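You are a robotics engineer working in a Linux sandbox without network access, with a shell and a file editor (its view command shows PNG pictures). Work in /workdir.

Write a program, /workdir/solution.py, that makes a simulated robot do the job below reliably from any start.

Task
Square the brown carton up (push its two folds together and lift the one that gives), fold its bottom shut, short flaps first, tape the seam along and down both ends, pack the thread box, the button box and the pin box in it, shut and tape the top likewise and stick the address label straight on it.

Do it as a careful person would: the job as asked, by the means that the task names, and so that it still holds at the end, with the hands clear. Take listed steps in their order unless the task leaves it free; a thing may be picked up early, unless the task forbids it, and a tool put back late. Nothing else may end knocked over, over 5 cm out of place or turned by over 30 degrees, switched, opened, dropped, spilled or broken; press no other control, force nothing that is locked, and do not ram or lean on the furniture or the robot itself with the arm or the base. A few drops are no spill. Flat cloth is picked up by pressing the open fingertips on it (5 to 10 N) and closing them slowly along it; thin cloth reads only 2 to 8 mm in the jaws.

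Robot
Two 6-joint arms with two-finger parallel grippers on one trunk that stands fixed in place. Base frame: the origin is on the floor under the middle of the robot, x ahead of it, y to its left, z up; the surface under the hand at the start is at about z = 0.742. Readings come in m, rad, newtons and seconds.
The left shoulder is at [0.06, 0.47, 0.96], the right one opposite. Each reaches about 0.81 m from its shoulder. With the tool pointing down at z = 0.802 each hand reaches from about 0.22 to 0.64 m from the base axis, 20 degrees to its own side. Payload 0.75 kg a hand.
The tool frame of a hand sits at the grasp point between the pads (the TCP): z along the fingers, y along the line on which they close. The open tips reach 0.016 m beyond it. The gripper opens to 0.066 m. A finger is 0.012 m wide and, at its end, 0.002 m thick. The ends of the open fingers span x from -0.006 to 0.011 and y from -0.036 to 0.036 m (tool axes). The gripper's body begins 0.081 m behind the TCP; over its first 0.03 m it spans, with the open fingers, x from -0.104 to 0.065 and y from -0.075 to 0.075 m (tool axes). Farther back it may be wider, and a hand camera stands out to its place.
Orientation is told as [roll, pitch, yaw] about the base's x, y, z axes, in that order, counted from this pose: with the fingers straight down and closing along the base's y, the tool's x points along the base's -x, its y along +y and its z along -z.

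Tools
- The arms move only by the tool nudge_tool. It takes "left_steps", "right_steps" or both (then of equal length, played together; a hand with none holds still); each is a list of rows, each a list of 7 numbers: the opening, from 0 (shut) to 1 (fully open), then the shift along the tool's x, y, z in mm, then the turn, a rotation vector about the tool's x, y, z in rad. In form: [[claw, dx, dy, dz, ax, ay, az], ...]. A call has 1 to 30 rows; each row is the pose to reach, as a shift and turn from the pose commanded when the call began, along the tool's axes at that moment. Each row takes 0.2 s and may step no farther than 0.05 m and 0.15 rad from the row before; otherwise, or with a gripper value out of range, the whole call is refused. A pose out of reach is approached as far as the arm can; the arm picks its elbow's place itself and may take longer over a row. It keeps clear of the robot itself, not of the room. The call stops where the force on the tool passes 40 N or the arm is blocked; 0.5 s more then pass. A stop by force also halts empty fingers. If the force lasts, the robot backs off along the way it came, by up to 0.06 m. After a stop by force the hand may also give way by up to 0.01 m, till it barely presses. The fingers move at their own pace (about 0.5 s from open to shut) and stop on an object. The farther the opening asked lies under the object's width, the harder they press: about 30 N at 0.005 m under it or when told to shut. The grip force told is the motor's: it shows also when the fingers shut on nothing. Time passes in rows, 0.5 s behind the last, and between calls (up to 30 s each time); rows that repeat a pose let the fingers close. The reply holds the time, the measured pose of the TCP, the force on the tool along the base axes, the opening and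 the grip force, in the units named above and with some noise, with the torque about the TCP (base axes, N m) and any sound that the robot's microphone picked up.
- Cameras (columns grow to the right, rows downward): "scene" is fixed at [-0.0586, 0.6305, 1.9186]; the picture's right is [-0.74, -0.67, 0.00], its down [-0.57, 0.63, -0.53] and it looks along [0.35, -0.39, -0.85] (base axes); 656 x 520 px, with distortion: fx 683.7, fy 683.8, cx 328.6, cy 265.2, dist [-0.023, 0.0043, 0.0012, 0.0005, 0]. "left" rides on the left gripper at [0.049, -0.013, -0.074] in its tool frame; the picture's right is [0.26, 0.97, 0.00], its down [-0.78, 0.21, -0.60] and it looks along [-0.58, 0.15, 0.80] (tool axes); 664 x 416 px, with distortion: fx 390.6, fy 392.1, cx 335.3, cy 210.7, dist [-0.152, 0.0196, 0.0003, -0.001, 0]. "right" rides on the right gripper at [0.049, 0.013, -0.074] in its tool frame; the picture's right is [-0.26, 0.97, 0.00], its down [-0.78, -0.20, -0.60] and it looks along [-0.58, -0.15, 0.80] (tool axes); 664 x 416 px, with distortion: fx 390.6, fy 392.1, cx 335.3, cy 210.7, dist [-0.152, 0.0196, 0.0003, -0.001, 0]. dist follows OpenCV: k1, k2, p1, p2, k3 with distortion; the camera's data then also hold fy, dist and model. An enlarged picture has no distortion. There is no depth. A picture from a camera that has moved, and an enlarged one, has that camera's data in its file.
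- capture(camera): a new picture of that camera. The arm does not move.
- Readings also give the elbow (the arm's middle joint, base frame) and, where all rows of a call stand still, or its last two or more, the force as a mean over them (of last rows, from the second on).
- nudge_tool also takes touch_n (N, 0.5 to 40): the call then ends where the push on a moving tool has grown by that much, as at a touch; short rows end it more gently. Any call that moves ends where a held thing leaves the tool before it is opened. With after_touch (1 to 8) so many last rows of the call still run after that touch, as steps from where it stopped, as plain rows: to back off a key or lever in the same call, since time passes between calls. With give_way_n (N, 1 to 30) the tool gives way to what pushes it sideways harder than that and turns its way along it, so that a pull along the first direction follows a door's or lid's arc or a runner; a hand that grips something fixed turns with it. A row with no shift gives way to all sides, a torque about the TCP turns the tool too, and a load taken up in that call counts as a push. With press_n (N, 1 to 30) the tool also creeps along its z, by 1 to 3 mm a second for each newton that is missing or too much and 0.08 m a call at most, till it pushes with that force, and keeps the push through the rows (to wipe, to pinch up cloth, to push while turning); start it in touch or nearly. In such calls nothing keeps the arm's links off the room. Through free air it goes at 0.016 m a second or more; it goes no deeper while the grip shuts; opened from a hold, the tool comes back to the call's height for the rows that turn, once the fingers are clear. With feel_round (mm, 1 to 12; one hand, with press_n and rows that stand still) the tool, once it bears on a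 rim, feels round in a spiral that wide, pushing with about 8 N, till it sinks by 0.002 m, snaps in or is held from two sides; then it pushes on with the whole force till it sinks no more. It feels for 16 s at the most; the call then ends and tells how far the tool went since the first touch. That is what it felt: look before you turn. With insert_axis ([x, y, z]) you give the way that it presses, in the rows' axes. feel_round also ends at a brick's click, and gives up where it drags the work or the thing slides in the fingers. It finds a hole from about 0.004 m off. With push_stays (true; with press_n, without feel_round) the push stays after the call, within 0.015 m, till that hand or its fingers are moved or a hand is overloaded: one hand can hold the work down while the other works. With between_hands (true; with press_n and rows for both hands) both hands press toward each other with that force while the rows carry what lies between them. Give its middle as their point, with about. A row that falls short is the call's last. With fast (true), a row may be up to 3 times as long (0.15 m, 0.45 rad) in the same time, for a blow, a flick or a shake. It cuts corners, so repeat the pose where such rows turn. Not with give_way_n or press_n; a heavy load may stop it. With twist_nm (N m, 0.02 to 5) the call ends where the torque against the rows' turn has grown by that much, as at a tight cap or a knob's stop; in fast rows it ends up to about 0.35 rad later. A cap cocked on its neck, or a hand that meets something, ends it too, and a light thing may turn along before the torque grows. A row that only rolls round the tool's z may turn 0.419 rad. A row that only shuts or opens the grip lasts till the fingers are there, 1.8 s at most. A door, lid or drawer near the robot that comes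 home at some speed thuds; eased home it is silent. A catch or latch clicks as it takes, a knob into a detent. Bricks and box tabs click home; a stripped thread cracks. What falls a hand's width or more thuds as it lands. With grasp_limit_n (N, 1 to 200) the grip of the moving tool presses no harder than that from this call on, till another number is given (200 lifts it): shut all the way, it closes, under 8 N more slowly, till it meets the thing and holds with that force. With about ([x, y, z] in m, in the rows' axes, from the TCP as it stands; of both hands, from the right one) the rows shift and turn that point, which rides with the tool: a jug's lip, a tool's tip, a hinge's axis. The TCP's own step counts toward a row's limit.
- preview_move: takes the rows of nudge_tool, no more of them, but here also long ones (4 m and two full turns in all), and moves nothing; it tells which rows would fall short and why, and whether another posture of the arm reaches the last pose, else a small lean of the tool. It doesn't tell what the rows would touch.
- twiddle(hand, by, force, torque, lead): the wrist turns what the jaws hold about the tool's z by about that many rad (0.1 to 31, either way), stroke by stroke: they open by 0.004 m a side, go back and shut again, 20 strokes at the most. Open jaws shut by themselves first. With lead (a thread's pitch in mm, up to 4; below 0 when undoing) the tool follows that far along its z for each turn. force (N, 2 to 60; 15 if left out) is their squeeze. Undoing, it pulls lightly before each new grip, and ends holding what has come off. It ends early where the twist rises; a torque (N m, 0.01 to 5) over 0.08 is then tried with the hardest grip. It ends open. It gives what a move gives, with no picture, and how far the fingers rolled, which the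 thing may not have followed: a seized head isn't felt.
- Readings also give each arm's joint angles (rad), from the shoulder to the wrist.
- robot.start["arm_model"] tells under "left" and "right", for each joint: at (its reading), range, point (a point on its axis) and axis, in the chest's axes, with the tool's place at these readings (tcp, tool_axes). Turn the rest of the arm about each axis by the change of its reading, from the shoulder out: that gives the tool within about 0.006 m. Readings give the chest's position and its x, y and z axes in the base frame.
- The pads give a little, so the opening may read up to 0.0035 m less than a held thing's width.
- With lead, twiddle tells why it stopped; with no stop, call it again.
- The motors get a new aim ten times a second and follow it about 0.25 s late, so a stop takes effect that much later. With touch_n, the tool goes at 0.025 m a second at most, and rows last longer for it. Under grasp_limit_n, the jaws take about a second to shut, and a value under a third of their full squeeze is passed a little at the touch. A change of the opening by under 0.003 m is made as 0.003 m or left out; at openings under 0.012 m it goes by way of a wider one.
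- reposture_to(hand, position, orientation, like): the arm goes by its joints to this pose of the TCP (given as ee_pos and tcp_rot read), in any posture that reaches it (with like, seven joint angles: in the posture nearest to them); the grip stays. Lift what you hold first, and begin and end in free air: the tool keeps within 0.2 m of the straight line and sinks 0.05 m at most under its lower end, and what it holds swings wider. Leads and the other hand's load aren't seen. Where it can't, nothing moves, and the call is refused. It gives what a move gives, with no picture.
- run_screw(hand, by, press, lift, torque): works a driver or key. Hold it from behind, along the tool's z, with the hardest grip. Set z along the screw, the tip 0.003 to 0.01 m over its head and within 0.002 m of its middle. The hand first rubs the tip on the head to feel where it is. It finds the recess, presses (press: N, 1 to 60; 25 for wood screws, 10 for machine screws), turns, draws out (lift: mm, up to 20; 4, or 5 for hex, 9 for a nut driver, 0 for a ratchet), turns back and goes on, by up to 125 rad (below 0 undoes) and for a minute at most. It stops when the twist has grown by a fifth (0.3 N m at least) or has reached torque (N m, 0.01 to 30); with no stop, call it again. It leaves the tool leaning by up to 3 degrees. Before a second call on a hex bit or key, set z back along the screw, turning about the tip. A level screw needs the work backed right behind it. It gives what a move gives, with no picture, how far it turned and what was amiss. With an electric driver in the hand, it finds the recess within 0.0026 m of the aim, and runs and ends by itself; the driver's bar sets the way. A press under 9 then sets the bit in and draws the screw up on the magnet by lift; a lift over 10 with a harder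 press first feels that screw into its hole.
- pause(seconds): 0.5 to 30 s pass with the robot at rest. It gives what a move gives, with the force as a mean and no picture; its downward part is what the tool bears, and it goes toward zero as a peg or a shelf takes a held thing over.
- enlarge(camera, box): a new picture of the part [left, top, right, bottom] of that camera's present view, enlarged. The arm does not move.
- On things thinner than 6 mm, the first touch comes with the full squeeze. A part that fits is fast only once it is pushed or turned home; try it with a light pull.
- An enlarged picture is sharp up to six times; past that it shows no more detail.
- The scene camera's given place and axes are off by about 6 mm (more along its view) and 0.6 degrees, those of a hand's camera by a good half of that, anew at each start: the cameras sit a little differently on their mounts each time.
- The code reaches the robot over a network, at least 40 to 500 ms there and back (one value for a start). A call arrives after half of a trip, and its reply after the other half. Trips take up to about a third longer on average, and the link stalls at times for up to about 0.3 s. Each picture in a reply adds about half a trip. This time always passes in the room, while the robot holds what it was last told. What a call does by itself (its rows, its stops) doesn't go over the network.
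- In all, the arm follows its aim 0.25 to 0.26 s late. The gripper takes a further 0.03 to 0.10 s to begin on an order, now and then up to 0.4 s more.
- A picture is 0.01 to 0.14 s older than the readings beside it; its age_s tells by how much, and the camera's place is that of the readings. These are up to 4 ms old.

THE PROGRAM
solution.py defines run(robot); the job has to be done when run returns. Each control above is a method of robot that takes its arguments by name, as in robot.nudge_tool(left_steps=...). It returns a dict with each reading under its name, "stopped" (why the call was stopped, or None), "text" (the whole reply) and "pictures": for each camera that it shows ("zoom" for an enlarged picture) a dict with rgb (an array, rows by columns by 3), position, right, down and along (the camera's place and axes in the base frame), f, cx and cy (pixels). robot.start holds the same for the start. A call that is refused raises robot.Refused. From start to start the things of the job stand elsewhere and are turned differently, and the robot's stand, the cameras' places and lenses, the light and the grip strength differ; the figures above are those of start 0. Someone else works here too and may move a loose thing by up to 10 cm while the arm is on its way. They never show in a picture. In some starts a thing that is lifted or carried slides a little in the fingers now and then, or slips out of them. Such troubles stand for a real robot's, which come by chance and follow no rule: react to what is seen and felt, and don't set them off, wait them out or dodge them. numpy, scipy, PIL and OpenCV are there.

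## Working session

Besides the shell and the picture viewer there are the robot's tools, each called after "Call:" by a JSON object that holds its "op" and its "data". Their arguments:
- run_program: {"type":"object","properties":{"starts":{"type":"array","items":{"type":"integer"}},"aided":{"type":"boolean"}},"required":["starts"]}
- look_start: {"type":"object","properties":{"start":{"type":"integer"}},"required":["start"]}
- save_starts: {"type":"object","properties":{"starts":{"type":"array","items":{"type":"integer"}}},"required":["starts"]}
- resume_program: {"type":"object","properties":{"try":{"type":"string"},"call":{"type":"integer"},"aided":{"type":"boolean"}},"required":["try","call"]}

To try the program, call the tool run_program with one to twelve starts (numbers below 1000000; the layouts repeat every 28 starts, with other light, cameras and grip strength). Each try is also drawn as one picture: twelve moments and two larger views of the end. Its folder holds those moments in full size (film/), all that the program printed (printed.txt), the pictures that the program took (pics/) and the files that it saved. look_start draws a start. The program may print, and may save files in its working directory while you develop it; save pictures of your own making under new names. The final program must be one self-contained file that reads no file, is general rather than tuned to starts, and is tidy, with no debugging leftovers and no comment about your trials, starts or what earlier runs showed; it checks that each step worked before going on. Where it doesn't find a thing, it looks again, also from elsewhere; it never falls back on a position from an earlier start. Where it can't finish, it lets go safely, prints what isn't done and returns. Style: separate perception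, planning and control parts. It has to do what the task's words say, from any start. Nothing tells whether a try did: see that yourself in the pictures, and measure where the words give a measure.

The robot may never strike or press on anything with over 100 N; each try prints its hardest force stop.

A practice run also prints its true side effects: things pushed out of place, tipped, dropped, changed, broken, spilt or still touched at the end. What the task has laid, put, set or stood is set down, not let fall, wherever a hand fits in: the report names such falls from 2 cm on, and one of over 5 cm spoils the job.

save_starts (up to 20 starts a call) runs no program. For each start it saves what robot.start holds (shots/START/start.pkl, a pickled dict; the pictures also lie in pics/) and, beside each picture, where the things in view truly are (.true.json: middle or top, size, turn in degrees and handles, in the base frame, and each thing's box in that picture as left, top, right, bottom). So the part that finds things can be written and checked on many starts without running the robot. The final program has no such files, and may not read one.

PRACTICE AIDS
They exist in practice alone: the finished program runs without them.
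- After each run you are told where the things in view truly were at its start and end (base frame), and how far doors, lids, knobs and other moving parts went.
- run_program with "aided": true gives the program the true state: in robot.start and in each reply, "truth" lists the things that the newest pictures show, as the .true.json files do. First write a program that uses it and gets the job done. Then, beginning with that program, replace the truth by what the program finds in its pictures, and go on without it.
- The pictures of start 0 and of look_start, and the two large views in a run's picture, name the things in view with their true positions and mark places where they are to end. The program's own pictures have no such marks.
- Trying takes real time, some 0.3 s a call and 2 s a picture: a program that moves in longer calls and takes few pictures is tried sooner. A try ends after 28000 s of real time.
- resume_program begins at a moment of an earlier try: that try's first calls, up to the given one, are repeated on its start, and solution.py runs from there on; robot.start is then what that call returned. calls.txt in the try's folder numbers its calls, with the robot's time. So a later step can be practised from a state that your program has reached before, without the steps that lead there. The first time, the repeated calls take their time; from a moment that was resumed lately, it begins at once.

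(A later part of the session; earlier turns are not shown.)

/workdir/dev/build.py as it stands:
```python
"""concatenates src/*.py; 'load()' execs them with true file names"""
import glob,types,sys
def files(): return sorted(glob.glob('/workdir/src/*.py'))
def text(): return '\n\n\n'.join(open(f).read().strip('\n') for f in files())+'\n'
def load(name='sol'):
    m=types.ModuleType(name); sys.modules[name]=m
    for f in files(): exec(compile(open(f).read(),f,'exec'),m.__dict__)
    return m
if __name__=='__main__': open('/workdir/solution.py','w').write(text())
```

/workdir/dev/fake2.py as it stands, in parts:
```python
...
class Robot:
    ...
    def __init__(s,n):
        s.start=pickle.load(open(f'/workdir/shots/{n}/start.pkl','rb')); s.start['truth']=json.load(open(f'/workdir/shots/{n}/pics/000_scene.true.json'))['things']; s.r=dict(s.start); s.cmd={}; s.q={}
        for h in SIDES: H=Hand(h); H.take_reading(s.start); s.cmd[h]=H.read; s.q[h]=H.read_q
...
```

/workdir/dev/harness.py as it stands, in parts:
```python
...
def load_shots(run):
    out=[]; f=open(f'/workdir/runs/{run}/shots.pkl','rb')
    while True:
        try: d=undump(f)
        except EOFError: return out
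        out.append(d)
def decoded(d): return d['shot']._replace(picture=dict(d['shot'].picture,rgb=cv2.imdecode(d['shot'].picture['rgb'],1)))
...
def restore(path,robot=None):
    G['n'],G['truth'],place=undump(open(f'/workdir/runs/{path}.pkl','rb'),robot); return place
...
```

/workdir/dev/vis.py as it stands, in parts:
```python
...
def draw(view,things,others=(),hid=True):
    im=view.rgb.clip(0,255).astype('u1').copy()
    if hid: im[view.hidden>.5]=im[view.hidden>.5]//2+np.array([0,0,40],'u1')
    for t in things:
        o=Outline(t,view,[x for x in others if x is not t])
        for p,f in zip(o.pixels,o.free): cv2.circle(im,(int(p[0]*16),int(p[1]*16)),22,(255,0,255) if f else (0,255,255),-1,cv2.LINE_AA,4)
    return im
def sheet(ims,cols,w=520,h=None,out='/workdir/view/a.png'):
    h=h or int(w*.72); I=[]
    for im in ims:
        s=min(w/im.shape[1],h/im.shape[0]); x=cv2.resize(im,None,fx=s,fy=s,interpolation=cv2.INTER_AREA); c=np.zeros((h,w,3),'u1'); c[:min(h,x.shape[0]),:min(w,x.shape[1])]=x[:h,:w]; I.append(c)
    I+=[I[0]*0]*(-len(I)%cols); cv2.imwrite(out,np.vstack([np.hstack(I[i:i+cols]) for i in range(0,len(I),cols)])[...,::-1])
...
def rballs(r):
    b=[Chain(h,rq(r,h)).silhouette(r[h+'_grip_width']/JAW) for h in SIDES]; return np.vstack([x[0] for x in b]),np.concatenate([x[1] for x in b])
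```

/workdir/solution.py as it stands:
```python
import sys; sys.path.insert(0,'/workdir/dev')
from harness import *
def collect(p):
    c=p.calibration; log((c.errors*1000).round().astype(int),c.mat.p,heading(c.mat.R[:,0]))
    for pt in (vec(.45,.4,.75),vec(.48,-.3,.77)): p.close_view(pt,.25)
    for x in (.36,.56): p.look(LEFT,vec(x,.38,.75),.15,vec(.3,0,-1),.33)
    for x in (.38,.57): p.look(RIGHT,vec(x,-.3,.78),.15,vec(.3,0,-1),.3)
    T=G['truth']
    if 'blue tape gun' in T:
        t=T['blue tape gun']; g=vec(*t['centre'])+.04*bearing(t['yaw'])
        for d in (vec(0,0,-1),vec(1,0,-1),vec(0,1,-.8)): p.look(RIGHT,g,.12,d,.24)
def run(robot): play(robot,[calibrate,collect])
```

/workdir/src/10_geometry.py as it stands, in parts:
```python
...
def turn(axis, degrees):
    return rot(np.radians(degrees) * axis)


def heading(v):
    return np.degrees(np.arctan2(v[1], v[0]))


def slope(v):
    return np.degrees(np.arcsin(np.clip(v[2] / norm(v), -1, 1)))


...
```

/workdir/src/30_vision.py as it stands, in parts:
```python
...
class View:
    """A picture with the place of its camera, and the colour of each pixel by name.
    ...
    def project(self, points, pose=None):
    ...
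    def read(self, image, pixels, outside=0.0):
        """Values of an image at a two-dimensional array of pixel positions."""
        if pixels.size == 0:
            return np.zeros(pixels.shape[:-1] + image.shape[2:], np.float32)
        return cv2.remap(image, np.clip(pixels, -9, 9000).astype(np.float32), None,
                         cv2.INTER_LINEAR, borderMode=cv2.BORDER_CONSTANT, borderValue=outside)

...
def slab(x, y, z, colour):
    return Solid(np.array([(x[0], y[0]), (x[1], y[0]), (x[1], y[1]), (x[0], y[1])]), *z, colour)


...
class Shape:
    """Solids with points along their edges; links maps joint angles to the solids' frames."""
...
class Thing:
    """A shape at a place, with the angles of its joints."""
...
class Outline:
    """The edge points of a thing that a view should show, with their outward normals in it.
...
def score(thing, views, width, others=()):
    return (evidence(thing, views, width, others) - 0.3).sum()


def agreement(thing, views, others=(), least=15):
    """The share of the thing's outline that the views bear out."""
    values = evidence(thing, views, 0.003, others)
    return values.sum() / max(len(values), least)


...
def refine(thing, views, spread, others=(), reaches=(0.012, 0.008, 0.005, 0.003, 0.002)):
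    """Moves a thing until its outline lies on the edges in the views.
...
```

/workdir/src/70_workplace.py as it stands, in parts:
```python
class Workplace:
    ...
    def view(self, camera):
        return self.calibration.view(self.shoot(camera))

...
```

```bash
cd /workdir; cat dev/lib.py | sed -n 1,197p; cat dev/plan.py
```

```text
import numpy as np, pickle, os, sys
from scipy.spatial.transform import Rotation as Rot
np.set_printoptions(precision=4,suppress=True,linewidth=200)
A=np.array
R0=np.diag([-1.,1,-1]); X,Y,Z=np.eye(3)
def unit(v): v=A(v,float); return v/np.linalg.norm(v)
def rv(v): return Rot.from_rotvec(v).as_matrix()
def lg(R): return Rot.from_matrix(R).as_rotvec()
def Rz(a): return rv([0,0,np.radians(a)])
def Rx(a): return rv([np.radians(a),0,0])
def Ry(a): return rv([0,np.radians(a),0])
def from_rpy(r): return Rot.from_euler('xyz',r).as_matrix()@R0
def to_rpy(R): return Rot.from_matrix(R@R0).as_euler('xyz')
def ori(head,tilt,roll=0):
    """tool leaning by tilt from straight down, tip toward heading head; roll about own z"""
    return Rz(head)@Ry(-tilt)@R0@Rz(roll)
def zy(z,y):
    z=unit(z); y=unit(A(y,float)-z*np.dot(y,z)); return np.column_stack([np.cross(y,z),y,z])
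SH={'left':A([.06,.47,.96]),'right':A([.06,-.47,.96])}
LO=A([-3.05,-1.815,.035,-3.05,-1.83,-3.05]); HI=A([3.05,1.2217,3.1,3.05,2.199,3.05])
def ik(side,p,R,near=None):
    w=A(p)-0.2*R[:,2]-SH[side]; az=np.arctan2(w[1],w[0]); r=np.hypot(w[0],w[1]); d=np.hypot(r,w[2])
    if d>0.6055: return None
    a=np.arctan2(r,w[2])-np.arccos((0.3058**2+d*d-.09)/(2*.3058*d))
    f=np.arctan2(r-.3058*np.sin(a),w[2]-.3058*np.cos(a))
    q1=a-.196; q3=f-q1
    M=(rv([0,0,az])@rv([0,f,0])).T@R
    e=A([np.arctan2(M[1,2],M[0,2]),np.arccos(np.clip(M[2,2],-1,1)),np.arctan2(M[2,1],-M[2,0])])
    n=A([0,1,0.]) if near is None else near[3:]
    c=[n+(x-n+np.pi)%(2*np.pi)-np.pi for x in (e,A([e[0]+np.pi,-e[1],e[2]+np.pi]))]
    return np.r_[az,q1,q3,min(c,key=lambda x:np.abs(x-n).sum())]
def chain(side,q):
    S=SH[side]; Ra=rv([0,0,q[0]]); ay=Ra[:,1]
    E=S+Ra@rv([0,q[1]+.196,0])[:,2]*.3058; F=Ra@rv([0,q[1]+q[2],0]); W=E+.3*F[:,2]
    G=F@rv([0,0,q[3]]); Rt=G@rv([0,q[4],0]); P=W+.2*Rt[:,2]
    return A([Z,ay,ay,F[:,2],G[:,1],Rt[:,2]]),A([S,S,E,W,W,W]),P,Rt@rv([0,0,q[5]])
def fk(side,q): return chain(side,q)[2:]
def jac(side,q):
    ax,pt,P,R=chain(side,q); return np.c_[np.cross(ax,P-pt),ax].T
KP=A([75,380,400,65,170,30.]); FR=A([.003,.013,.007,.004,.005,.007])
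LOAD={'left':(0,np.zeros(3)),'right':(0,np.zeros(3))}
def grav(side,q):
    ax,pt,P,R=chain(side,q); S,E,W=pt[0],pt[2],pt[3]; t=np.zeros(6)
    for m,c,n in ((.79,S+(E-S)*.69,2),(.73,E+(W-E)*.62,4),(.705,W+.1*R[:,2]-.008*R[:,0],6),(LOAD[side][0],P+R@LOAD[side][1],6)):
        t[:n]+=(ax[:n]*np.cross(c-pt[:n],[0,0,-9.81*m])).sum(1)
    return t
LOG=open('log.txt','a',buffering=1); TR=open('trace.pkl','ab')
def log(*a): print(*a,file=LOG)
SKIP=('left_','right_','time_s','chest','left joints','right joints','stops so far')
class Bot:
    """aim: where the hand is meant to be (as read); cmd: pose commanded; push: force it is meant to exert"""
    KEYS=('cmd','aim','grip','n','dir','push','mem','bias')
    def __init__(s,robot,state=None):
        s.r=robot; s.last=robot.start; s.n=0; s.mem={}
        if state: s.__dict__.update(pickle.load(open(state,'rb')))
        else:
            s.cmd={h:(A(s.last[h+'_ee_pos']),R0.copy()) for h in SH}; s.grip={h:1. for h in SH}
            s.aim={h:s.pose(h) for h in SH}; s.dir={h:np.zeros(6) for h in SH}; s.push={h:np.zeros(3) for h in SH}
            s.mem['scene']=robot.start['pictures']['scene']
            s.bias={h:np.zeros(6) for h in SH}
            for h in SH: s.sync(h,s.pose(h)[0]+.02*Z,R0)
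    def sync(s,h,p,R,**k):
        s.call('reposture_to',hand=h,position=[float(x) for x in p],orientation=[float(x) for x in to_rpy(R)],**k)
        s.cmd[h]=(A(p,float),R.copy()); s.aim[h]=s.pose(h); s.push[h]=np.zeros(3); s.bias[h]=np.zeros(6)
        q=s.q(h); s.dir[h]=np.clip((ik(h,p,R,q)-q+grav(h,q)/KP)/FR,-1,1)
    def settle(s,*hs,tol=.001,n=3):
        for i in range(n):
            W={}
            for h in hs:
                p,R=s.pose(h)
                if np.linalg.norm(p-s.aim[h][0])>tol:
                    q=s.q(h); e=ik(h,*s.aim[h],q)-q; e[np.abs(e)<.001]=0
                    d=np.where(e!=0,np.sign(e),s.dir[h]); s.bias[h]=s.bias[h]+e*np.where(d*s.dir[h]>0,1,.5); s.dir[h]=d; W[h]=s.aim[h]
            if not W: break
            s.go(**W)
    def point(s,h,pose=None):
        p,R=pose or s.pose(h); return p+R@s.mem.get('at'+h,np.zeros(3))
    def trim(s,h,normal=np.zeros(3),tol=.002,n=3):
        for i in range(n):
            e=s.point(h,s.aim[h])-s.point(h); e-=normal*(e@normal)
            if np.linalg.norm(e)<tol or os.getcwd()=='/tmp/fake': break
            e*=min(1,.015/np.linalg.norm(e))
            q=s.q(h); s.bias[h]=s.bias[h]+ik(h,s.aim[h][0]+e*.9,s.aim[h][1],q)-ik(h,*s.aim[h],q); s.go(**{h:s.aim[h]})
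    def save(s,name):
        pickle.dump({k:getattr(s,k) for k in s.KEYS},open(name+'.pkl','wb')); log('CKPT',name,'call',s.n); pickle.dump(s.last.get('truth',[]),open(name+'.truth','wb'))
    def call(s,name,**k):
        r=getattr(s.r,name)(**k); s.n+=1
        if 'left_ee_pos' in r: s.last=r
        if name!="nudge_tool" and r.get("heard"): log("   ! heard in",name,r["heard"])
        if name=='nudge_tool': pickle.dump((s.n,k,s.cmd,{a:b for a,b in r.items() if a!='pictures'}),TR); TR.flush()
        return r
    def pose(s,h): return A(s.last[h+'_ee_pos']),from_rpy(s.last[h+'_tcp_rot'])
    def q(s,h): return A(s.last[h+'_joint angles'])[[0,1,3,4,5,6]]*(A([-1,1,1,-1,1,-1]) if h=='left' else 1)
    def force(s,h): return A(s.last[h+'_contact_force'])
    def go(s,left=None,right=None,v=0.03,w=0.12,hold=0,**opt):
        """left/right: (p,R[,grip[,push]]) or list of these, of equal length"""
        W={h:(x if isinstance(x,list) else [x]) for h,x in (('left',left),('right',right)) if x is not None}
        cur={h:(*s.aim[h],s.grip[h],s.push[h]) for h in W}; path={h:[] for h in W}
        for i in range(len(next(iter(W.values())))):
            n=1; nx={}
            for h in W:
                t=tuple(W[h][i])+(None,)*3; nx[h]=tuple(c if a is None else A(a,float) for a,c in zip(t,cur[h]))
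                n=max(n,*(int(np.ceil(x-1e-6)) for x in (np.linalg.norm(nx[h][0]-cur[h][0])/v,np.linalg.norm(lg(cur[h][1].T@nx[h][1]))/w,np.linalg.norm(nx[h][3]-cur[h][3])/4)))
            for h in W:
                (p0,Ra,g0,f0),(p1,Rb,g1,f1)=cur[h],nx[h]; d=lg(Ra.T@Rb)
                path[h]+=[(p0+(p1-p0)*k/n,Ra@rv(d*k/n),g1,f0+(f1-f0)*k/n) for k in range(1,n+1)]
            cur=nx
        C={}
        for h in W:
            path[h]+=[path[h][-1]]*hold; q=ik(h,*s.aim[h],s.q(h)); d=s.dir[h]; C[h]=[]; prev=s.cmd[h]; f0=s.push[h]
            for i,(p,R,g,f) in enumerate(path[h]):
                q2=ik(h,p,R,q)
                if q2 is None or (q2<LO).any() or (q2>HI).any(): raise RuntimeError(f'{h} unreachable row {i}/{len(path[h])} {p} {q2}')
                if np.abs(q2-q).max()>.6: log('   fast joint',h,i,q,q2)
                d=np.clip(d+(q2-q)/.003,-1,1) if s.mem.get('at'+h) is not None else np.clip(d+(q2-q+jac(h,q2)[:3].T@(f-f0)/KP)/.003,-1,1); q=q2; f0=f
                pc,Rc=fk(h,q+(jac(h,q).T@np.r_[f,np.cross(R@s.mem.get('at'+h,np.zeros(3)),f)]-grav(h,q))/KP+FR*d+s.bias[h])
                e=pc-prev[0]; t=lg(prev[1].T@Rc); prev=(prev[0]+e*min(1,.049/max(1e-9,np.linalg.norm(e))),prev[1]@rv(t*min(1,.148/max(1e-9,np.linalg.norm(t)))))
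                C[h].append((*prev,g,d))
        N=len(path[h]); k=int(np.ceil(N/30)); m=int(np.ceil(N/k))
        for a in range(0,N,m):
            kw=dict(opt)
            for h in W:
                p0,Ra=s.cmd[h]
                kw[h+'_steps']=[[float(g),*map(float,1000*Ra.T@(p-p0)),*map(float,lg(Ra.T@R))] for p,R,g,d in C[h][a:a+m]]
            r=s.call('nudge_tool',**kw)
            extra=[l[:130] for l in r['text'].split('\n') if l and not l.startswith(SKIP) and 'as much as was asked' not in l]
            if extra: log('   !',s.n,extra)
            for h in W:
                rows=C[h][a:a+m]; i=len(rows)-1
                if r['stopped'] or 'out of reach' in r['text']:
                    pm=s.pose(h)[0]; P=A([s.cmd[h][0]]+[x[0] for x in rows]); best=None
                    for j in range(len(rows)):
                        e=P[j+1]-P[j]; t=np.clip((pm-P[j])@e/max(e@e,1e-12),0,1); x=P[j]+t*e
                        if best is None or np.linalg.norm(x-pm)<best[0]: best=(np.linalg.norm(x-pm),j,x)
                    i=best[1]; s.cmd[h]=(best[2],rows[i][1]); s.aim[h]=(pm,path[h][a+i][1]); s.push[h]=np.zeros(3)
                else: s.cmd[h]=rows[i][:2]; s.aim[h]=path[h][a+i][:2]; s.push[h]=path[h][a+i][3]
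                s.grip[h]=rows[i][2]; s.dir[h]=rows[i][3]
            if 'commanded pose is now the measured' in r['text']:
                s.cmd={h:s.pose(h) for h in SH}; s.aim=dict(s.cmd); s.push={h:np.zeros(3) for h in SH}
            if r['stopped'] or 'out of reach' in r['text']: return r
        return r
    def goq(s,h,p,R,g=None,near=None,**k):
        q0=ik(h,*s.aim[h],s.q(h)); q1=ik(h,p,R,q0 if near is None else near); n=int(np.abs(q1-q0).max()/.08)+1
        return s.go(**{h:[(*fk(h,q0+(q1-q0)*i/n),g) for i in range(1,n+1)]},**k)
    def by(s,h,d,**k): return s.go(**{h:(s.aim[h][0]+d,None)},**k)
    def feel(s,h,d,dist=.03,step=.003):
        """steps along d till the hand stays behind; returns where it stopped"""
        d=unit(d); s.by(h,step*d); lag0=(s.aim[h][0]-s.pose(h)[0])@d
        for i in range(int(dist/step)):
            s.by(h,step*d); lag=(s.aim[h][0]-s.pose(h)[0])@d
            if lag-lag0>step*.9: log('      feel',h,s.pose(h)[0],round(lag*1000,1),s.force(h).round(1)); return s.pose(h)[0]
            lag0=min(lag,lag0+.0005)
    def show(s,tag='',*hs):
        o=f'[{s.n}] {tag} '
        for h in hs or SH:
            p,R=s.pose(h); o+=f"{h[0]} p{p} e{np.round((p-s.aim[h][0])*1000).astype(int)} r{np.round(np.degrees(lg(R@s.aim[h][1].T))).astype(int)} F{s.force(h).round().astype(int)} g{s.last[h+'_grip_width']*1000:.0f} | "
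        log(o)
    def truth(s): return {t['name']:t for t in s.last.get('truth',[])}
    def cap(s,c='scene'):
        r=s.call('capture',camera=c); s.last=dict(s.last,truth=r.get('truth',[])); return r['pictures'][c]
    def zoom(s,p,rad,c='scene',cam=None):
        cam=cam or s.mem['scene']; d=A(p)-cam['position']; z=d@cam['along']; u=cam['f']*(d@cam['right'])/z+cam['cx']; v=cam['f']*(d@cam['down'])/z+cam['cy']; k=cam['f']*rad/z
        H,Wd=cam['rgb'].shape[:2]
        r=s.call('enlarge',camera=c,box=[int(max(0,u-k*1.25)),int(max(0,v-k)),int(min(Wd,u+k*1.25)),int(min(H,v+k))]); s.last=dict(s.last,truth=r.get('truth',[])); return r['pictures']['zoom']
    def angles(s,tag=''):
        T=s.truth(); o=' '.join(f"{''.join(w[0] if w!='back' else 'K' for w in n.split()[2:])}={t['now']:.0f}" for n,t in sorted(T.items()) if 'now' in t and (abs(t['now'])>.9 and 'back wall' not in n))
        c=T.get('brown carton'); log('     ',tag,o, (c['centre'],c['yaw'],c['tilt']) if c else '')
def tip(p,R,d=0.016): return A(p,float)-d*R[:,2]
def tube(b):
    """truth: A corner on the table, u, v, wall angle"""
    b.cap(); T=b.truth(); c=T['brown carton']; u=Rz(c['yaw'])[:,0]; C=A(c['centre']); C[2]=.7454
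    th=T['brown carton left wall']['now'] if 'brown carton left wall' in T else 180-T['brown carton back wall']['now']
    return C-.1*u,u,np.cross(Z,u),th,c['yaw']
def wall(u,t): t=np.radians(t); return np.cos(t)*u+np.sin(t)*Z

ROLLER=A([.141,-.0505,0]); 
def gunR(w,beta):
    W=Rz(w)[:,0]; T=np.cross(Z,W); g=-wall(T,beta); return np.column_stack([g,np.cross(-W,g),-W])
def gun_pose(t,R):
    """pose of the gun from its truth, R: first guess"""
    from scipy.optimize import least_squares
    c=A(t['centre']); h=A(t['handles'][0])-c
    def f(x):
        Q=rv(x)@R; g=Q[:,0]
        return np.r_[(Q@[-.094,-.0175,0]-h)/.001,(Q[2,2]-np.cos(np.radians(t['tilt'])))/.01,g@Rz(t['yaw'])[:,1]/.01,x/.5]
    Q=rv(least_squares(f,np.zeros(3)).x)@R; return c+Q@ROLLER,Q

def margin(side,path,near=None):
    """worst joint margin and least |wrist pitch| along poses"""
    q=near; m=9; s=9
    for p,R,*_ in path:
        q=ik(side,p,R,q)
        if q is None: return -9,0,None
        m=min(m,(q-LO).min(),(HI-q).min()); s=min(s,abs(q[4]))
    return round(m,2),round(s,2),q
def lerp(a,b,n):
    d=lg(a[1].T@b[1]); return [(a[0]+(b[0]-a[0])*k/n,a[1]@rv(d*k/n)) for k in range(1,n+1)]
from lib import *
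def _rot(axis,a):
    c,s=np.cos(a),np.sin(a); M=np.zeros((len(a),3,3)); i,j=(axis+1)%3,(axis+2)%3
    M[:,axis,axis]=1; M[:,i,i]=M[:,j,j]=c; M[:,j,i]=s; M[:,i,j]=-s; return M
def hand_balls(side,g):
    h=.033*g; B=[]
    for s in (-1,1): B+=[(.003,s*(h+.001),.011,.006),(.002,s*(h+.003),-.002,.010),(.002,s*(h+.005),-.018,.014),(.001,s*(h+.008),-.038,.02),(0,s*(h+.008),-.06,.024)]
    B+=[(x,y,-.093,.019) for x in (-.016,.017) for y in (-.062,-.031,0,.031,.062)]
    B+=[(.05,-.013 if side=='left' else .013,-.082,.019),(-.096,0,-.116,.031),(-.056,0,-.11,.025)]+[(0,0,z,.042) for z in (-.135,-.168,-.2)]
    return A(B)
def balls(side,Q,g,extra=None):
    Q=np.atleast_2d(Q); S=SH[side]; Ra=_rot(2,Q[:,0]); E=S+.3058*(Ra@_rot(1,Q[:,1]+.196))[:,:,2]; F=Ra@_rot(1,Q[:,1]+Q[:,2]); W=E+.3*F[:,:,2]
    R=F@_rot(2,Q[:,3])@_rot(1,Q[:,4])@_rot(2,Q[:,5]); P=W+.2*R[:,:,2]; H=hand_balls(side,g)
    if extra is not None: H=np.vstack([H,extra])
    t=np.linspace(0,.85,7)[None,:,None]
    return np.concatenate([P[:,None]+np.einsum('nij,kj->nki',R,H[:,:3]),E[:,None]+t*(W-E)[:,None]],1),np.r_[H[:,3],np.full(7,.036)]
def gaps(C,r,boxes):
    out={}
    for k,(c,half,R) in boxes.items():
        d=np.abs((C-c)@R)-half; out[k]=(np.linalg.norm(np.maximum(d,0),axis=-1)+np.minimum(d.max(-1),0)-r).min(-1)
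    return out
FIXED={'table':(A([.7,0,.542]),A([.5,1.2,.2]),np.eye(3)),'stand':(A([-.022,0,.633]),A([.2,.7,.2]),np.eye(3))}
def room(b,skip=()):
    B=dict(FIXED); B.update(b.mem.get('boxes',{})); return {k:v for k,v in B.items() if k not in skip}
def note(b):
    """truth -> boxes"""
    B=b.mem.setdefault('boxes',{'poster':(A([.9,0,.9]),A([.15,.3,.16]),np.eye(3))}); T=b.truth(); pts=[]
    for n,t in T.items():
        if n in('thread box','button box','pin box','label feeder','blue tape gun') and 'size' in t: B[n]=(A(t['centre']),A(t['size'])/2+(.02,.02,0 ) * A(n=='label feeder'),Rz(t['yaw']))
        if 'carton' in n and 'pivot' in t:
            c,p,ax=A(t['centre']),A(t['pivot']),unit(t['axis']); d=c-p; d-=ax*(d@ax); L=np.linalg.norm(d); d/=L
            w=.048 if 'wall' in n else .1 if ('front' in n or 'back' in n) else .068
            B[n]=(c,A([L,w,.002]),np.column_stack([d,ax,np.cross(d,ax)]))
    if 'brown carton' in T:
        t=T['brown carton']; u=Rz(t['yaw'])[:,0]; f=T.get('brown carton front top flap') or T.get('brown carton front bottom flap')
        if f: d=A(f['pivot'])-t['centre']; d=unit(d-u*(d@u)); B['brown carton front wall']=(A(t['centre']),A([.1,.048,.002]),np.column_stack([u,d,np.cross(u,d)]))
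    return B
def other(h): return 'left' if h=='right' else 'right'
def clear(b,h,Q,g,boxes,extra=None,oq=None,name=False):
    C,r=balls(h,Q,g,extra); G=gaps(C,r,boxes); o=other(h); C2,r2=balls(o,b.q(o) if oq is None else oq,b.grip[o],b.mem.get('held'+o))
    G['arm']=(np.linalg.norm(C[:,:,None]-C2[:,None],axis=-1)-r[:,None]-r2).min((1,2))
    if name: return sorted((int(1000*v.min()),k.replace('brown carton ','')) for k,v in G.items())[:3]
    return np.min(list(G.values()),0)
QLO=LO+.08; QHI=HI-.06; QLO[4]=.2; QLO[0],QHI[0]=-1.9,1.9; QLO[2]=.3
def ikp(h,p,R):
    q=ik(h,p,R,A([0,0,0,0,1.,0]))
    if q is None: return None
    if q[4]<0: q[3:]=q[3]+np.pi,-q[4],q[5]+np.pi
    q[3:]=(q[3:]+np.pi)%(2*np.pi)-np.pi; return q
WQ=A([.5,.5,.4,.2,.25,.12])
def route(b,h,p,R,g=None,skip=(),room_m=.025,seed=0):
    g=b.grip[h] if g is None else g; gg=max(g,b.grip[h]); B=room(b,skip); ex=b.mem.get('held'+h)
    q0=ik(h,*b.aim[h],b.q(h)); q1=ikp(h,p,R)
    if q1 is None or (q1<LO).any() or (q1>HI).any(): raise RuntimeError(f'{h} goal unreachable {p} {q1}')
    c0,c1=clear(b,h,A([q0,q1]),gg,B,ex); rng=np.random.default_rng(seed); up=b.mem.get('up'+h)
    dist=lambda a,c: np.linalg.norm((a-c)*WQ,axis=-1)
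    def free(a,c):
        Q=np.linspace(a,c,int(dist(a,c)/.012)+2)
        need=np.minimum(room_m,np.minimum(c0-.002+.15*dist(Q,q0),c1-.002+.15*dist(Q,q1))); return (clear(b,h,Q,gg,B,ex)>=need).all() and (up is None or min((fk(h,x)[1]@up[0])[2] for x in Q[::3])>up[1])
    path=[q0,q1]
    if not free(q0,q1):
        trees=[([q0],[-1]),([q1],[-1])]; path=None
        for it in range(3000):
            (N,par),(M,pm)=trees[it%2],trees[1-it%2]
            x=np.clip(q0+(q1-q0)*rng.random()+rng.normal(size=6)*(.06+it/4000)/WQ,QLO,QHI); i=dist(A(N),x).argmin(); x=N[i]+(x-N[i])*min(1,.12/dist(x,N[i]))
            if not free(N[i],x): continue
            N.append(x); par.append(i); j=dist(A(M),x).argmin()
            if free(x,M[j]):
                def back(N,par,i): return [] if i<0 else back(N,par,par[i])+[N[i]]
                path=back(N,par,len(N)-1)+back(M,pm,j)[::-1]; path=path[::-1] if it%2 else path; break
        if path is None: raise RuntimeError(f'{h} no route {c0} {c1} {clear(b,h,A([q0]),gg,B,ex,name=True)} {clear(b,h,A([q1]),gg,B,ex,name=True)}')
        for it in range(40):
            i,j=np.sort(rng.integers(0,len(path)-1,2))
            if i==j: continue
            x=path[i]+(path[i+1]-path[i])*rng.random()*(it%2); y=path[j+1]+(path[j]-path[j+1])*rng.random()*(it%2)
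            if free(x,y): path=path[:i+1]+[x,y]*(it%2)+path[j+1:]
    Q=[x for a,c in zip(path,path[1:]) for x in np.linspace(a,c,int(max(dist(a,c)/.03,np.abs(a-c).max()/.12))+2)[1:]]
    return b.go(**{h:[(*fk(h,x),g) for x in Q]},v=.04,w=.14)
def check(b,tag,skip=(),**W):
    """log joint margins and clearances of pose lists"""
    Q={}
    for h,L in W.items():
        q=ikp(h,*L[0][:2]); Q[h]=[]
        for x in L:
            q=ik(h,*x[:2],q) if q is not None else None
            if q is None: log('   check',tag,h,'UNREACHABLE',x[0]); return
            Q[h].append(q)
        Q[h]=A(Q[h])
    for h,L in W.items():
        g=L[-1][2] if len(L[-1])>2 and L[-1][2] is not None else b.grip[h]
        log('   check',tag,h,'margin',min((Q[h]-LO).min(),(HI-Q[h]).min()).round(2),'pitch',np.abs(Q[h][:,4]).min().round(2),clear(b,h,Q[h],g,room(b,skip),b.mem.get('held'+h),Q.get(other(h)),name=True))
def carton(b):
    """truth of the standing carton: centre at hinge height of the upper flaps, u, v(=Z x u), which flaps are up"""
    b.cap(); note(b); T=b.truth(); W=[A(T[k]['centre']) for k in ('brown carton','brown carton back wall')]
    C=(W[0]+W[1])/2; u=Rz((T['brown carton']['yaw']+150)%180-150)[:,0]; return C+.048*Z,u,np.cross(Z,u)
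def head(n): return np.degrees(np.arctan2(n[1],n[0]))
def within(h,T,R,off=(0,0,.016),reach=.583):
    """leans R about the tool point off, which is at T, till the wrist is in reach"""
    for i in range(60):
        a=-R@(A(off)+[0,0,.2]); w=T+a-SH[h]
        if np.linalg.norm(w)<=reach: break
        R=rv(unit(np.cross(w,a))*.015)@R
    return R
def padpose(h,H,n,ang,r,tilt,g,lean=0,off=.002,roll=None):
    """outer fingertip on a flap hinged at H, folding toward n"""
    t=np.radians(ang); R=rv(np.radians(lean)*n)@ori(head(n),tilt,roll or (-90 if h=='left' else 90)); o=A([.003,-.033*g*np.sign(R[:,1]@n),.016])
    T=H+r*(np.sin(t)*n+np.cos(t)*Z)+off*(-np.cos(t)*n+np.sin(t)*Z); R=within(h,T,R,o)
    return T-R@o,R,g
CAM={'left':(A([.049,-.013,-.074]),np.column_stack([[.26,.97,0],[-.78,.21,-.6],[-.58,.15,.8]])),'right':(A([.049,.013,-.074]),np.column_stack([[-.26,.97,0],[-.78,-.2,-.6],[-.58,-.15,.8]]))}
def view(b,h,T,d,dist=.25,g=None):
    """brings the hand camera to look at T roughly along d"""
    rng=np.random.default_rng(0); o,M=CAM[h]; M=rv(lg(M)); q0=b.q(h); Q=[]; cost=[]
    for i in range(400):
        n=rng.normal(size=3)*.2; a=unit(unit(d)+n); Rc=zy(a,rng.normal(size=3)); R=Rc@M.T; k=rng.uniform(.8,1.4); q=ikp(h,T-a*dist*k-R@o,R)
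        if q is not None and (q>QLO).all() and (q<QHI).all(): Q.append(q); cost.append(np.linalg.norm((q-q0)*WQ)*.5+np.linalg.norm(a-unit(d))*2+abs(k-1))
    c=A(cost)+9*(clear(b,h,A(Q),b.grip[h] if g is None else g,room(b),b.mem.get('held'+h))<.03)
    route(b,h,*fk(h,Q[c.argmin()]),g); return b.cap(h)
```

View /workdir/start0/pics/000_scene.png

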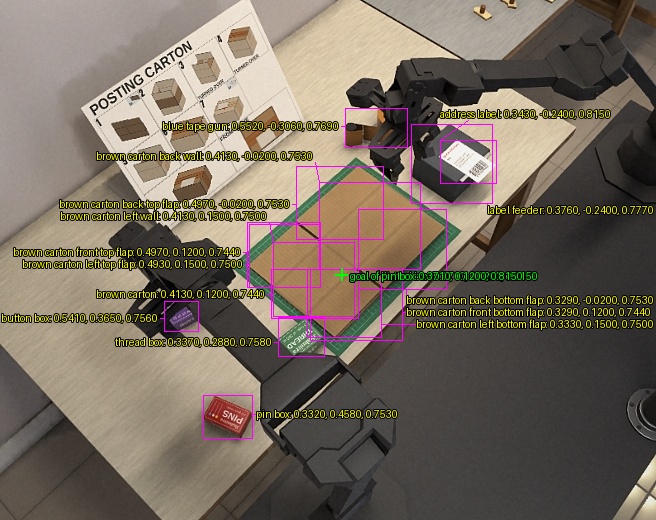

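```bash
cd /workdir; cat > /tmp/lay.py <<'E'
import json,glob,numpy as np,cv2
S=400
ims=[]
for n in range(28):
    T={t['name']:t for t in json.load(open(f'shots/{n}/pics/000_scene.true.json'))['things']}
    for c in ('left','right'):
        try:
            for t in json.load(open(f'shots/{n}/pics/000_{c}.true.json'))['things']: T.setdefault(t['name'],t)
        except: pass
    im=np.full((230,470,3),255,'u1')
    P=lambda p:(int(250-p[1]*S),int(230-(p[0]-.17)*S))
    def rect(c,yaw,a,b,col,off=0):
        u=np.array([np.cos(np.radians(yaw)),np.sin(np.radians(yaw))]); v=np.array([-u[1],u[0]]); c=np.array(c[:2])+off*u
        cv2.polylines(im,[np.array([P(c+i*a/2*u+j*b/2*v) for i,j in((1,1),(1,-1),(-1,-1),(-1,1))])],True,col,1)
    for x in (.2,.3,.4,.5,.6,.7): cv2.line(im,P((x,.7)),P((x,-.7)),(225,225,225))
    for y in np.arange(-.5,.7,.1): cv2.line(im,P((.1,y)),P((.8,y)),(225,225,225) if abs(y)>.01 else (160,160,160))
    t=T['brown carton']; rect(t['centre'],t['yaw'],.34,.238,(0,90,180),.07); u=np.array([np.cos(np.radians(t['yaw'])),np.sin(np.radians(t['yaw']))]); cv2.circle(im,P(np.array(t['centre'][:2])-.1*u),4,(0,0,0),-1)
    for k,col in (('thread box',(0,160,0)),('button box',(160,0,160)),('pin box',(0,0,255)),('label feeder',(0,0,0)),('blue tape gun',(255,0,0)),('address label',(120,120,120))):
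        if k in T and 'size' in T[k]: rect(T[k]['centre'],T[k]['yaw'],*T[k]['size'][:2],col)
    cv2.putText(im,str(n),(3,18),0,.6,(0,0,0),2); cv2.rectangle(im,(0,0),(469,229),(0,0,0)); ims.append(im)
cv2.imwrite('view/a.png',np.vstack([np.hstack(ims[i:i+4]) for i in range(0,28,4)]))
E
python3 /tmp/lay.py
```

```text
(no output)
```

View /workdir/view/a.png

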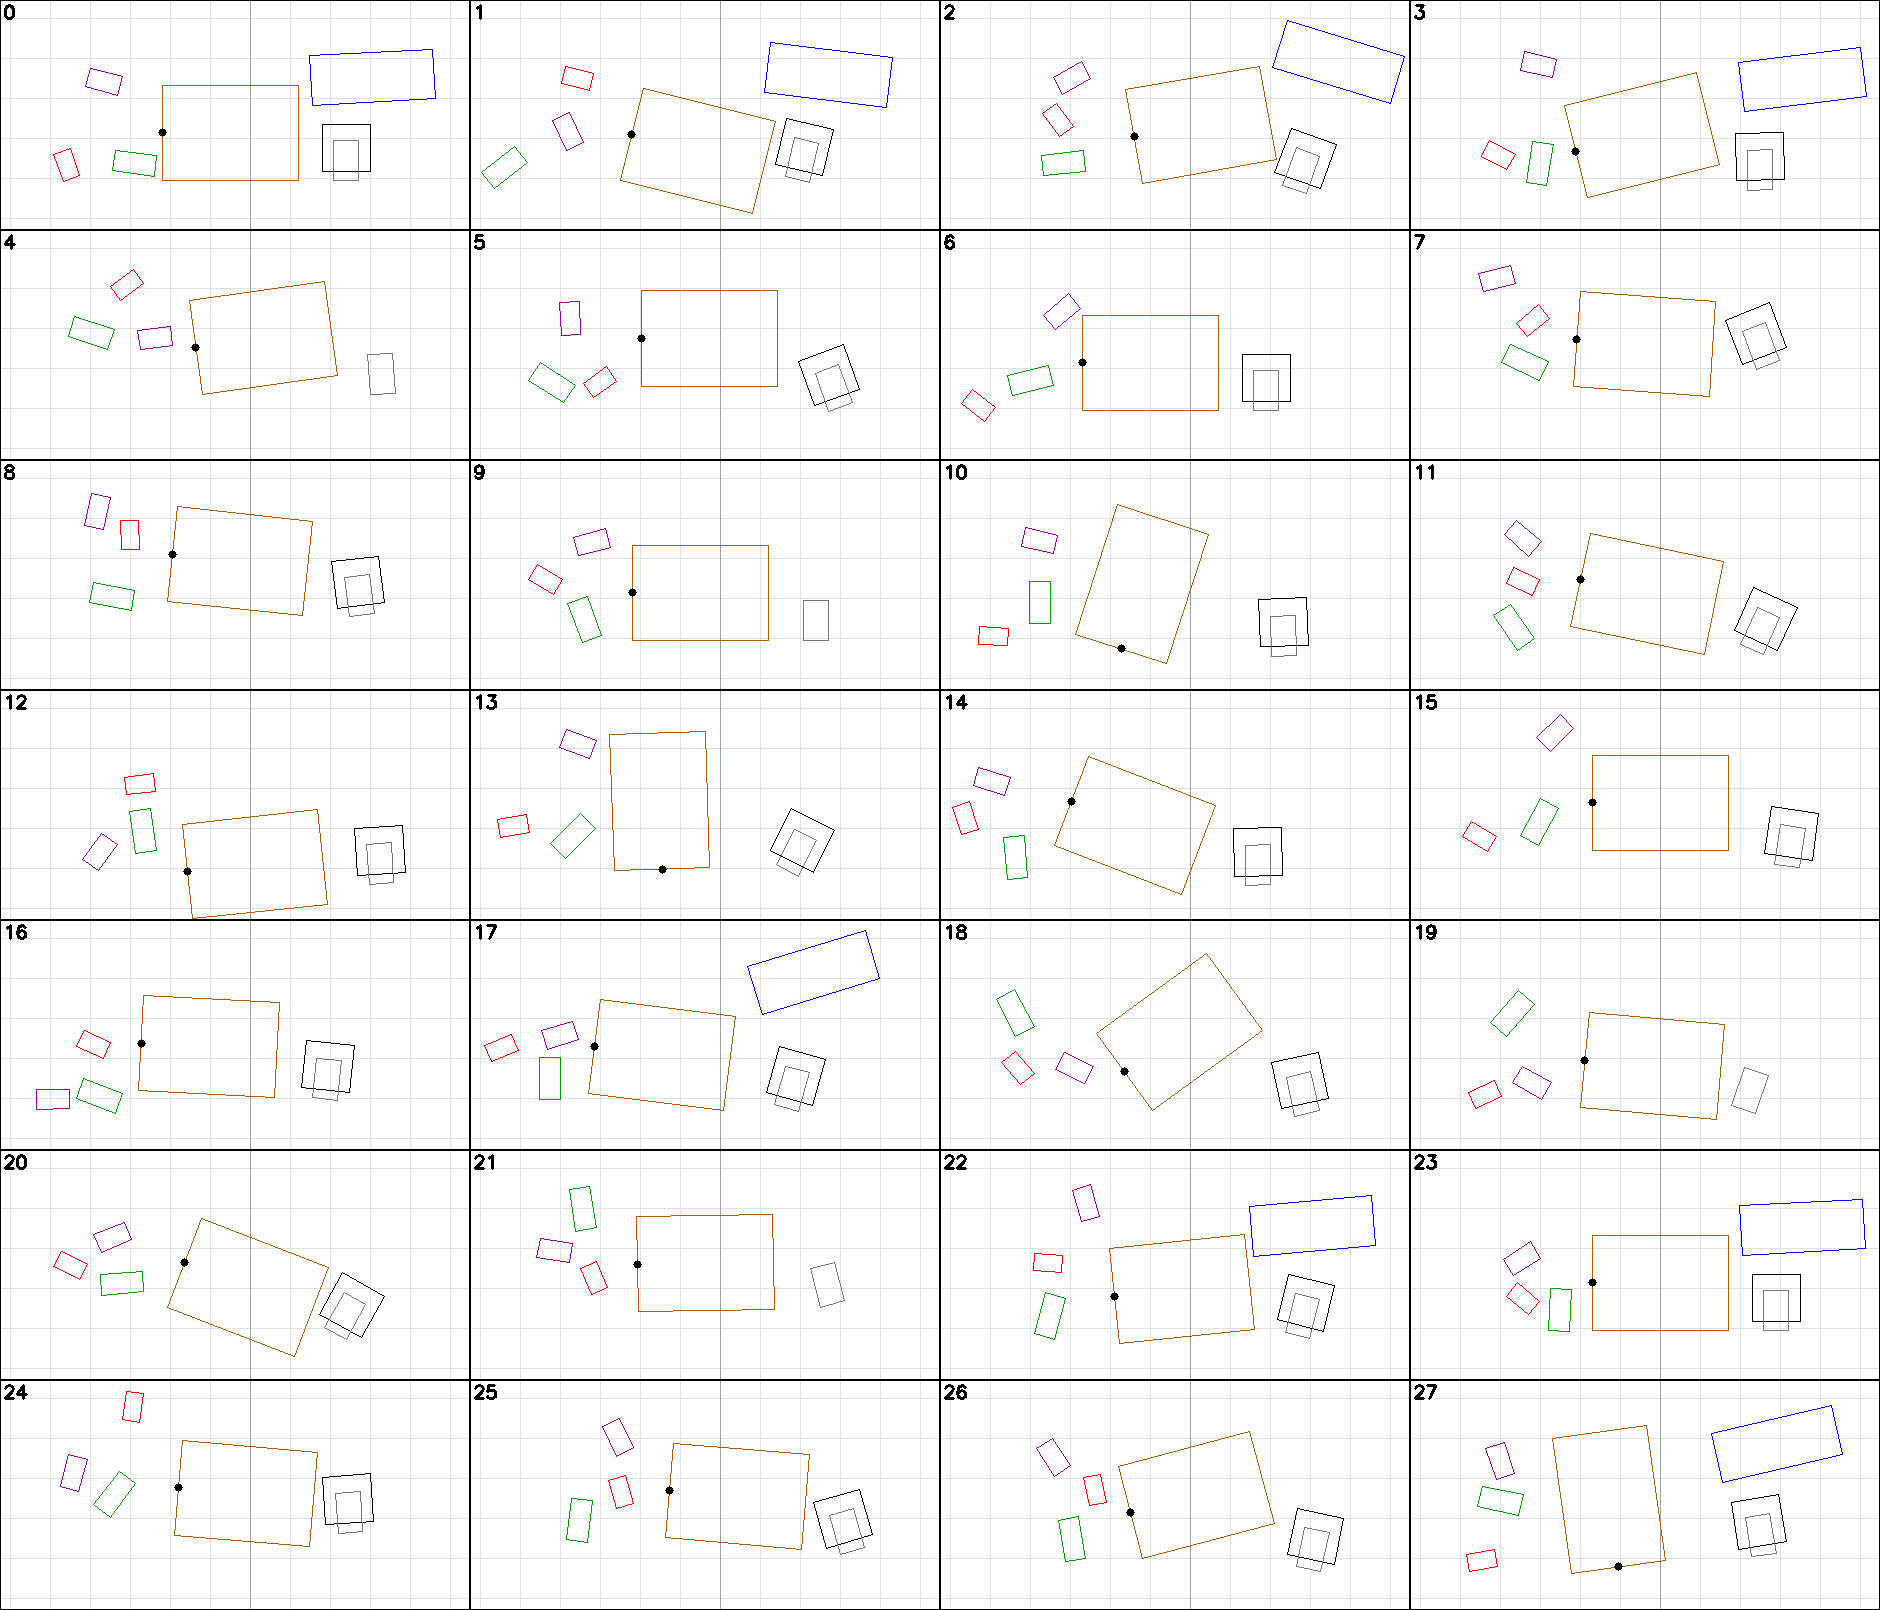

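```bash
cd /workdir; cat > /tmp/p.py <<'E'
import sys; sys.path.insert(0,'dev')
from vis import *
ims=[]
for n in (0,9,12,19,24,15,22,13):
    r=pickle.load(open(f'shots/{n}/start.pkl','rb')); v=View(r['pictures']['scene'],rballs(r))
    x,y=np.meshgrid(np.arange(1.05,.15,-.002),np.arange(.7,-.5,-.002),indexing='ij')
    im=v.read(v.rgb,v.project(np.stack([x,y,x*0+.74],-1))).astype('u1').copy()
    for g in np.arange(.2,1.05,.1): cv2.line(im,(0,int((1.05-g)/.002)),(600,int((1.05-g)/.002)),(255,0,0) if abs(g-.6)<.01 else (0,0,255),1)
    for g in np.arange(-.4,.7,.2): cv2.line(im,(int((.7-g)/.002),0),(int((.7-g)/.002),450),(255,0,0) if abs(g)<.01 else (0,0,255),1)
    cv2.putText(im,str(n),(3,22),0,.8,(255,255,0),2); ims.append(im)
sheet(ims,4,480,360)
E
python3 /tmp/p.py
```

```text
(no output)
```

View /workdir/view/a.png

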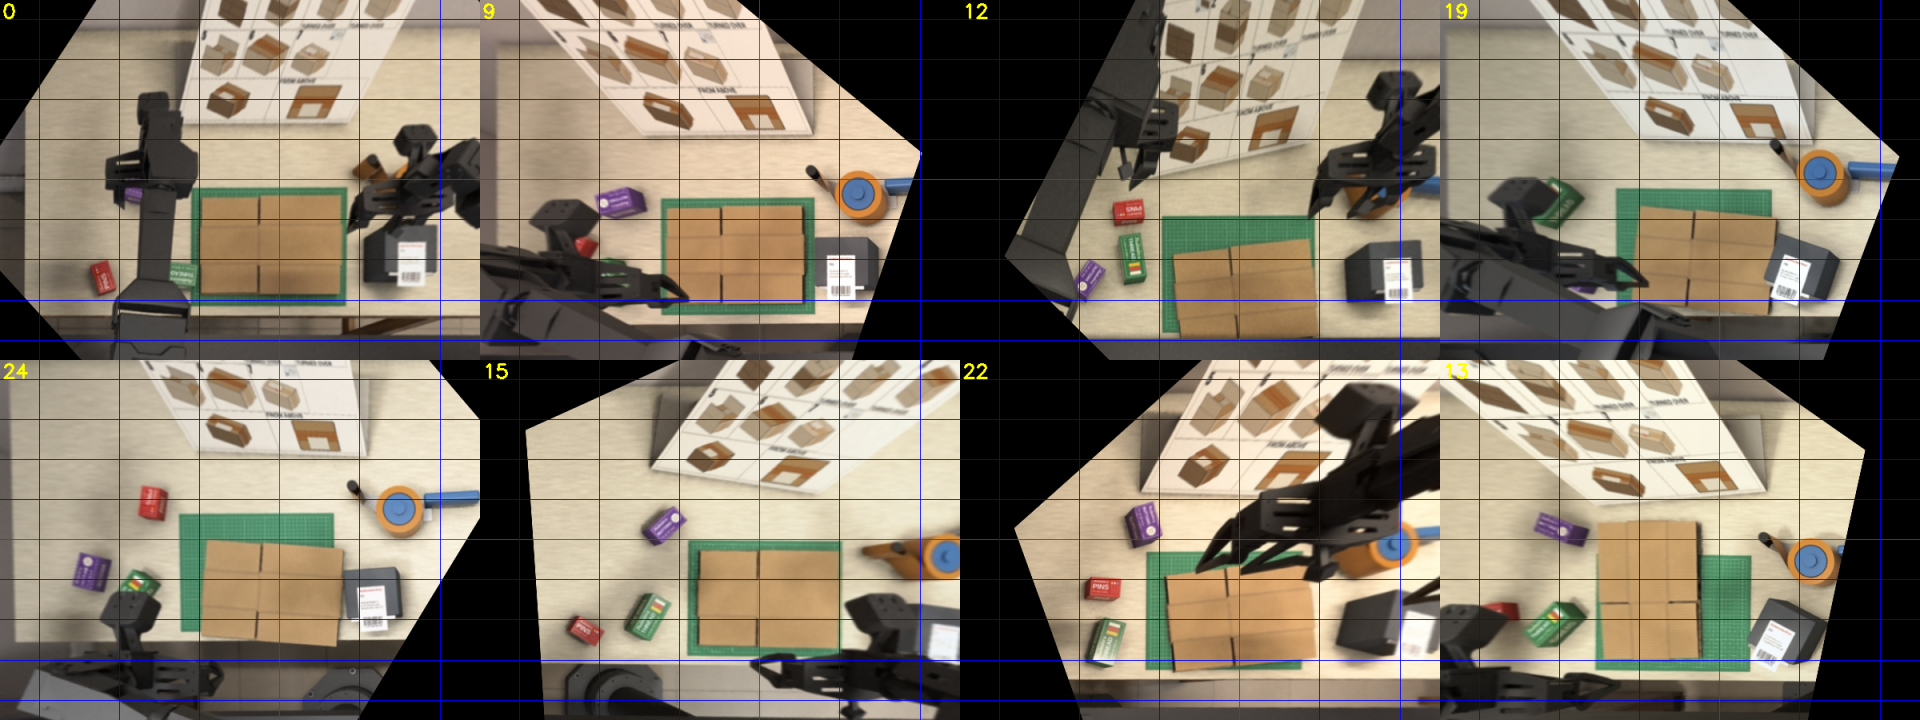

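```bash
cd /workdir; cat > /tmp/p.py <<'E'
import sys; sys.path.insert(0,'dev')
from vis import *
from harness import restore,load_shots,decoded
import sol
p=restore('059_start0/collect'); D=load_shots('059_start0')
V=[p.calibration.view(decoded(d)) for d in D]
print([ (i,d['shot'].camera) for i,d in enumerate(D)][:30])
best=[]
for H in (.27,.285,.3,.315,.33,.345,.36):
  S=Shape([slab((0,H),(-.21,.21),(-.003,0),'white')],.008)
  t=max((Thing(S,vec(.74,.035,.742),turn(Y,-l)) for l in range(35,85,3)),key=lambda t:score(t,V[:1],.01))
  t=refine(t,V,(.01,.01,0,0,3,3),reaches=(.03,.02,.012,.008,.005,.003))
  print(H,t.p,slope(t.R[:,0]),heading(t.R[:,1]),score(t,V,.003),agreement(t,V)); best.append((score(t,V,.003),t))
t=max(best,key=lambda b:b[0])[1]
idx=np.argsort([-len(Outline(t,v).index) for v in V])[:4]
sheet([draw(V[i],[t]) for i in idx],2,640,480)
E
python3 /tmp/p.py
```

```text
[(0, 'scene'), (1, 'scene'), (2, 'left'), (3, 'left'), (4, 'left'), (5, 'left'), (6, 'left'), (7, 'left'), (8, 'left'), (9, 'left'), (10, 'right'), (11, 'right'), (12, 'right'), (13, 'right'), (14, 'right'), (15, 'right'), (16, 'right'), (17, 'right'), (18, 'scene'), (19, 'scene'), (20, 'left'), (21, 'left'), (22, 'right'), (23, 'right'), (24, 'right'), (25, 'right'), (26, 'right')]
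0.27 [0.7132 0.0576 0.742 ] 42.06440790188217 89.66271946456078 20.63052 0.31820875
0.285 [0.7134 0.0578 0.742 ] 35.091902783665994 89.6973291577949 1.8275042 0.30155137
0.3 [0.713  0.0615 0.742 ] 55.83865331353125 89.63532040020375 143.94453 0.43490586
0.315 [0.7131 0.0591 0.742 ] 45.81262482237652 89.67550118807928 19.18213 0.31742248
0.33 [0.7131 0.0598 0.742 ] 47.73344058254471 89.68465092953878 33.9768 0.33122867
0.345 [0.7133 0.0553 0.742 ] 37.47642881053506 89.68970559985263 -2.5657864 0.29774138
0.36 [0.7131 0.058  0.742 ] 44.73283345214523 89.66812716140413 19.20867 0.31743073
```

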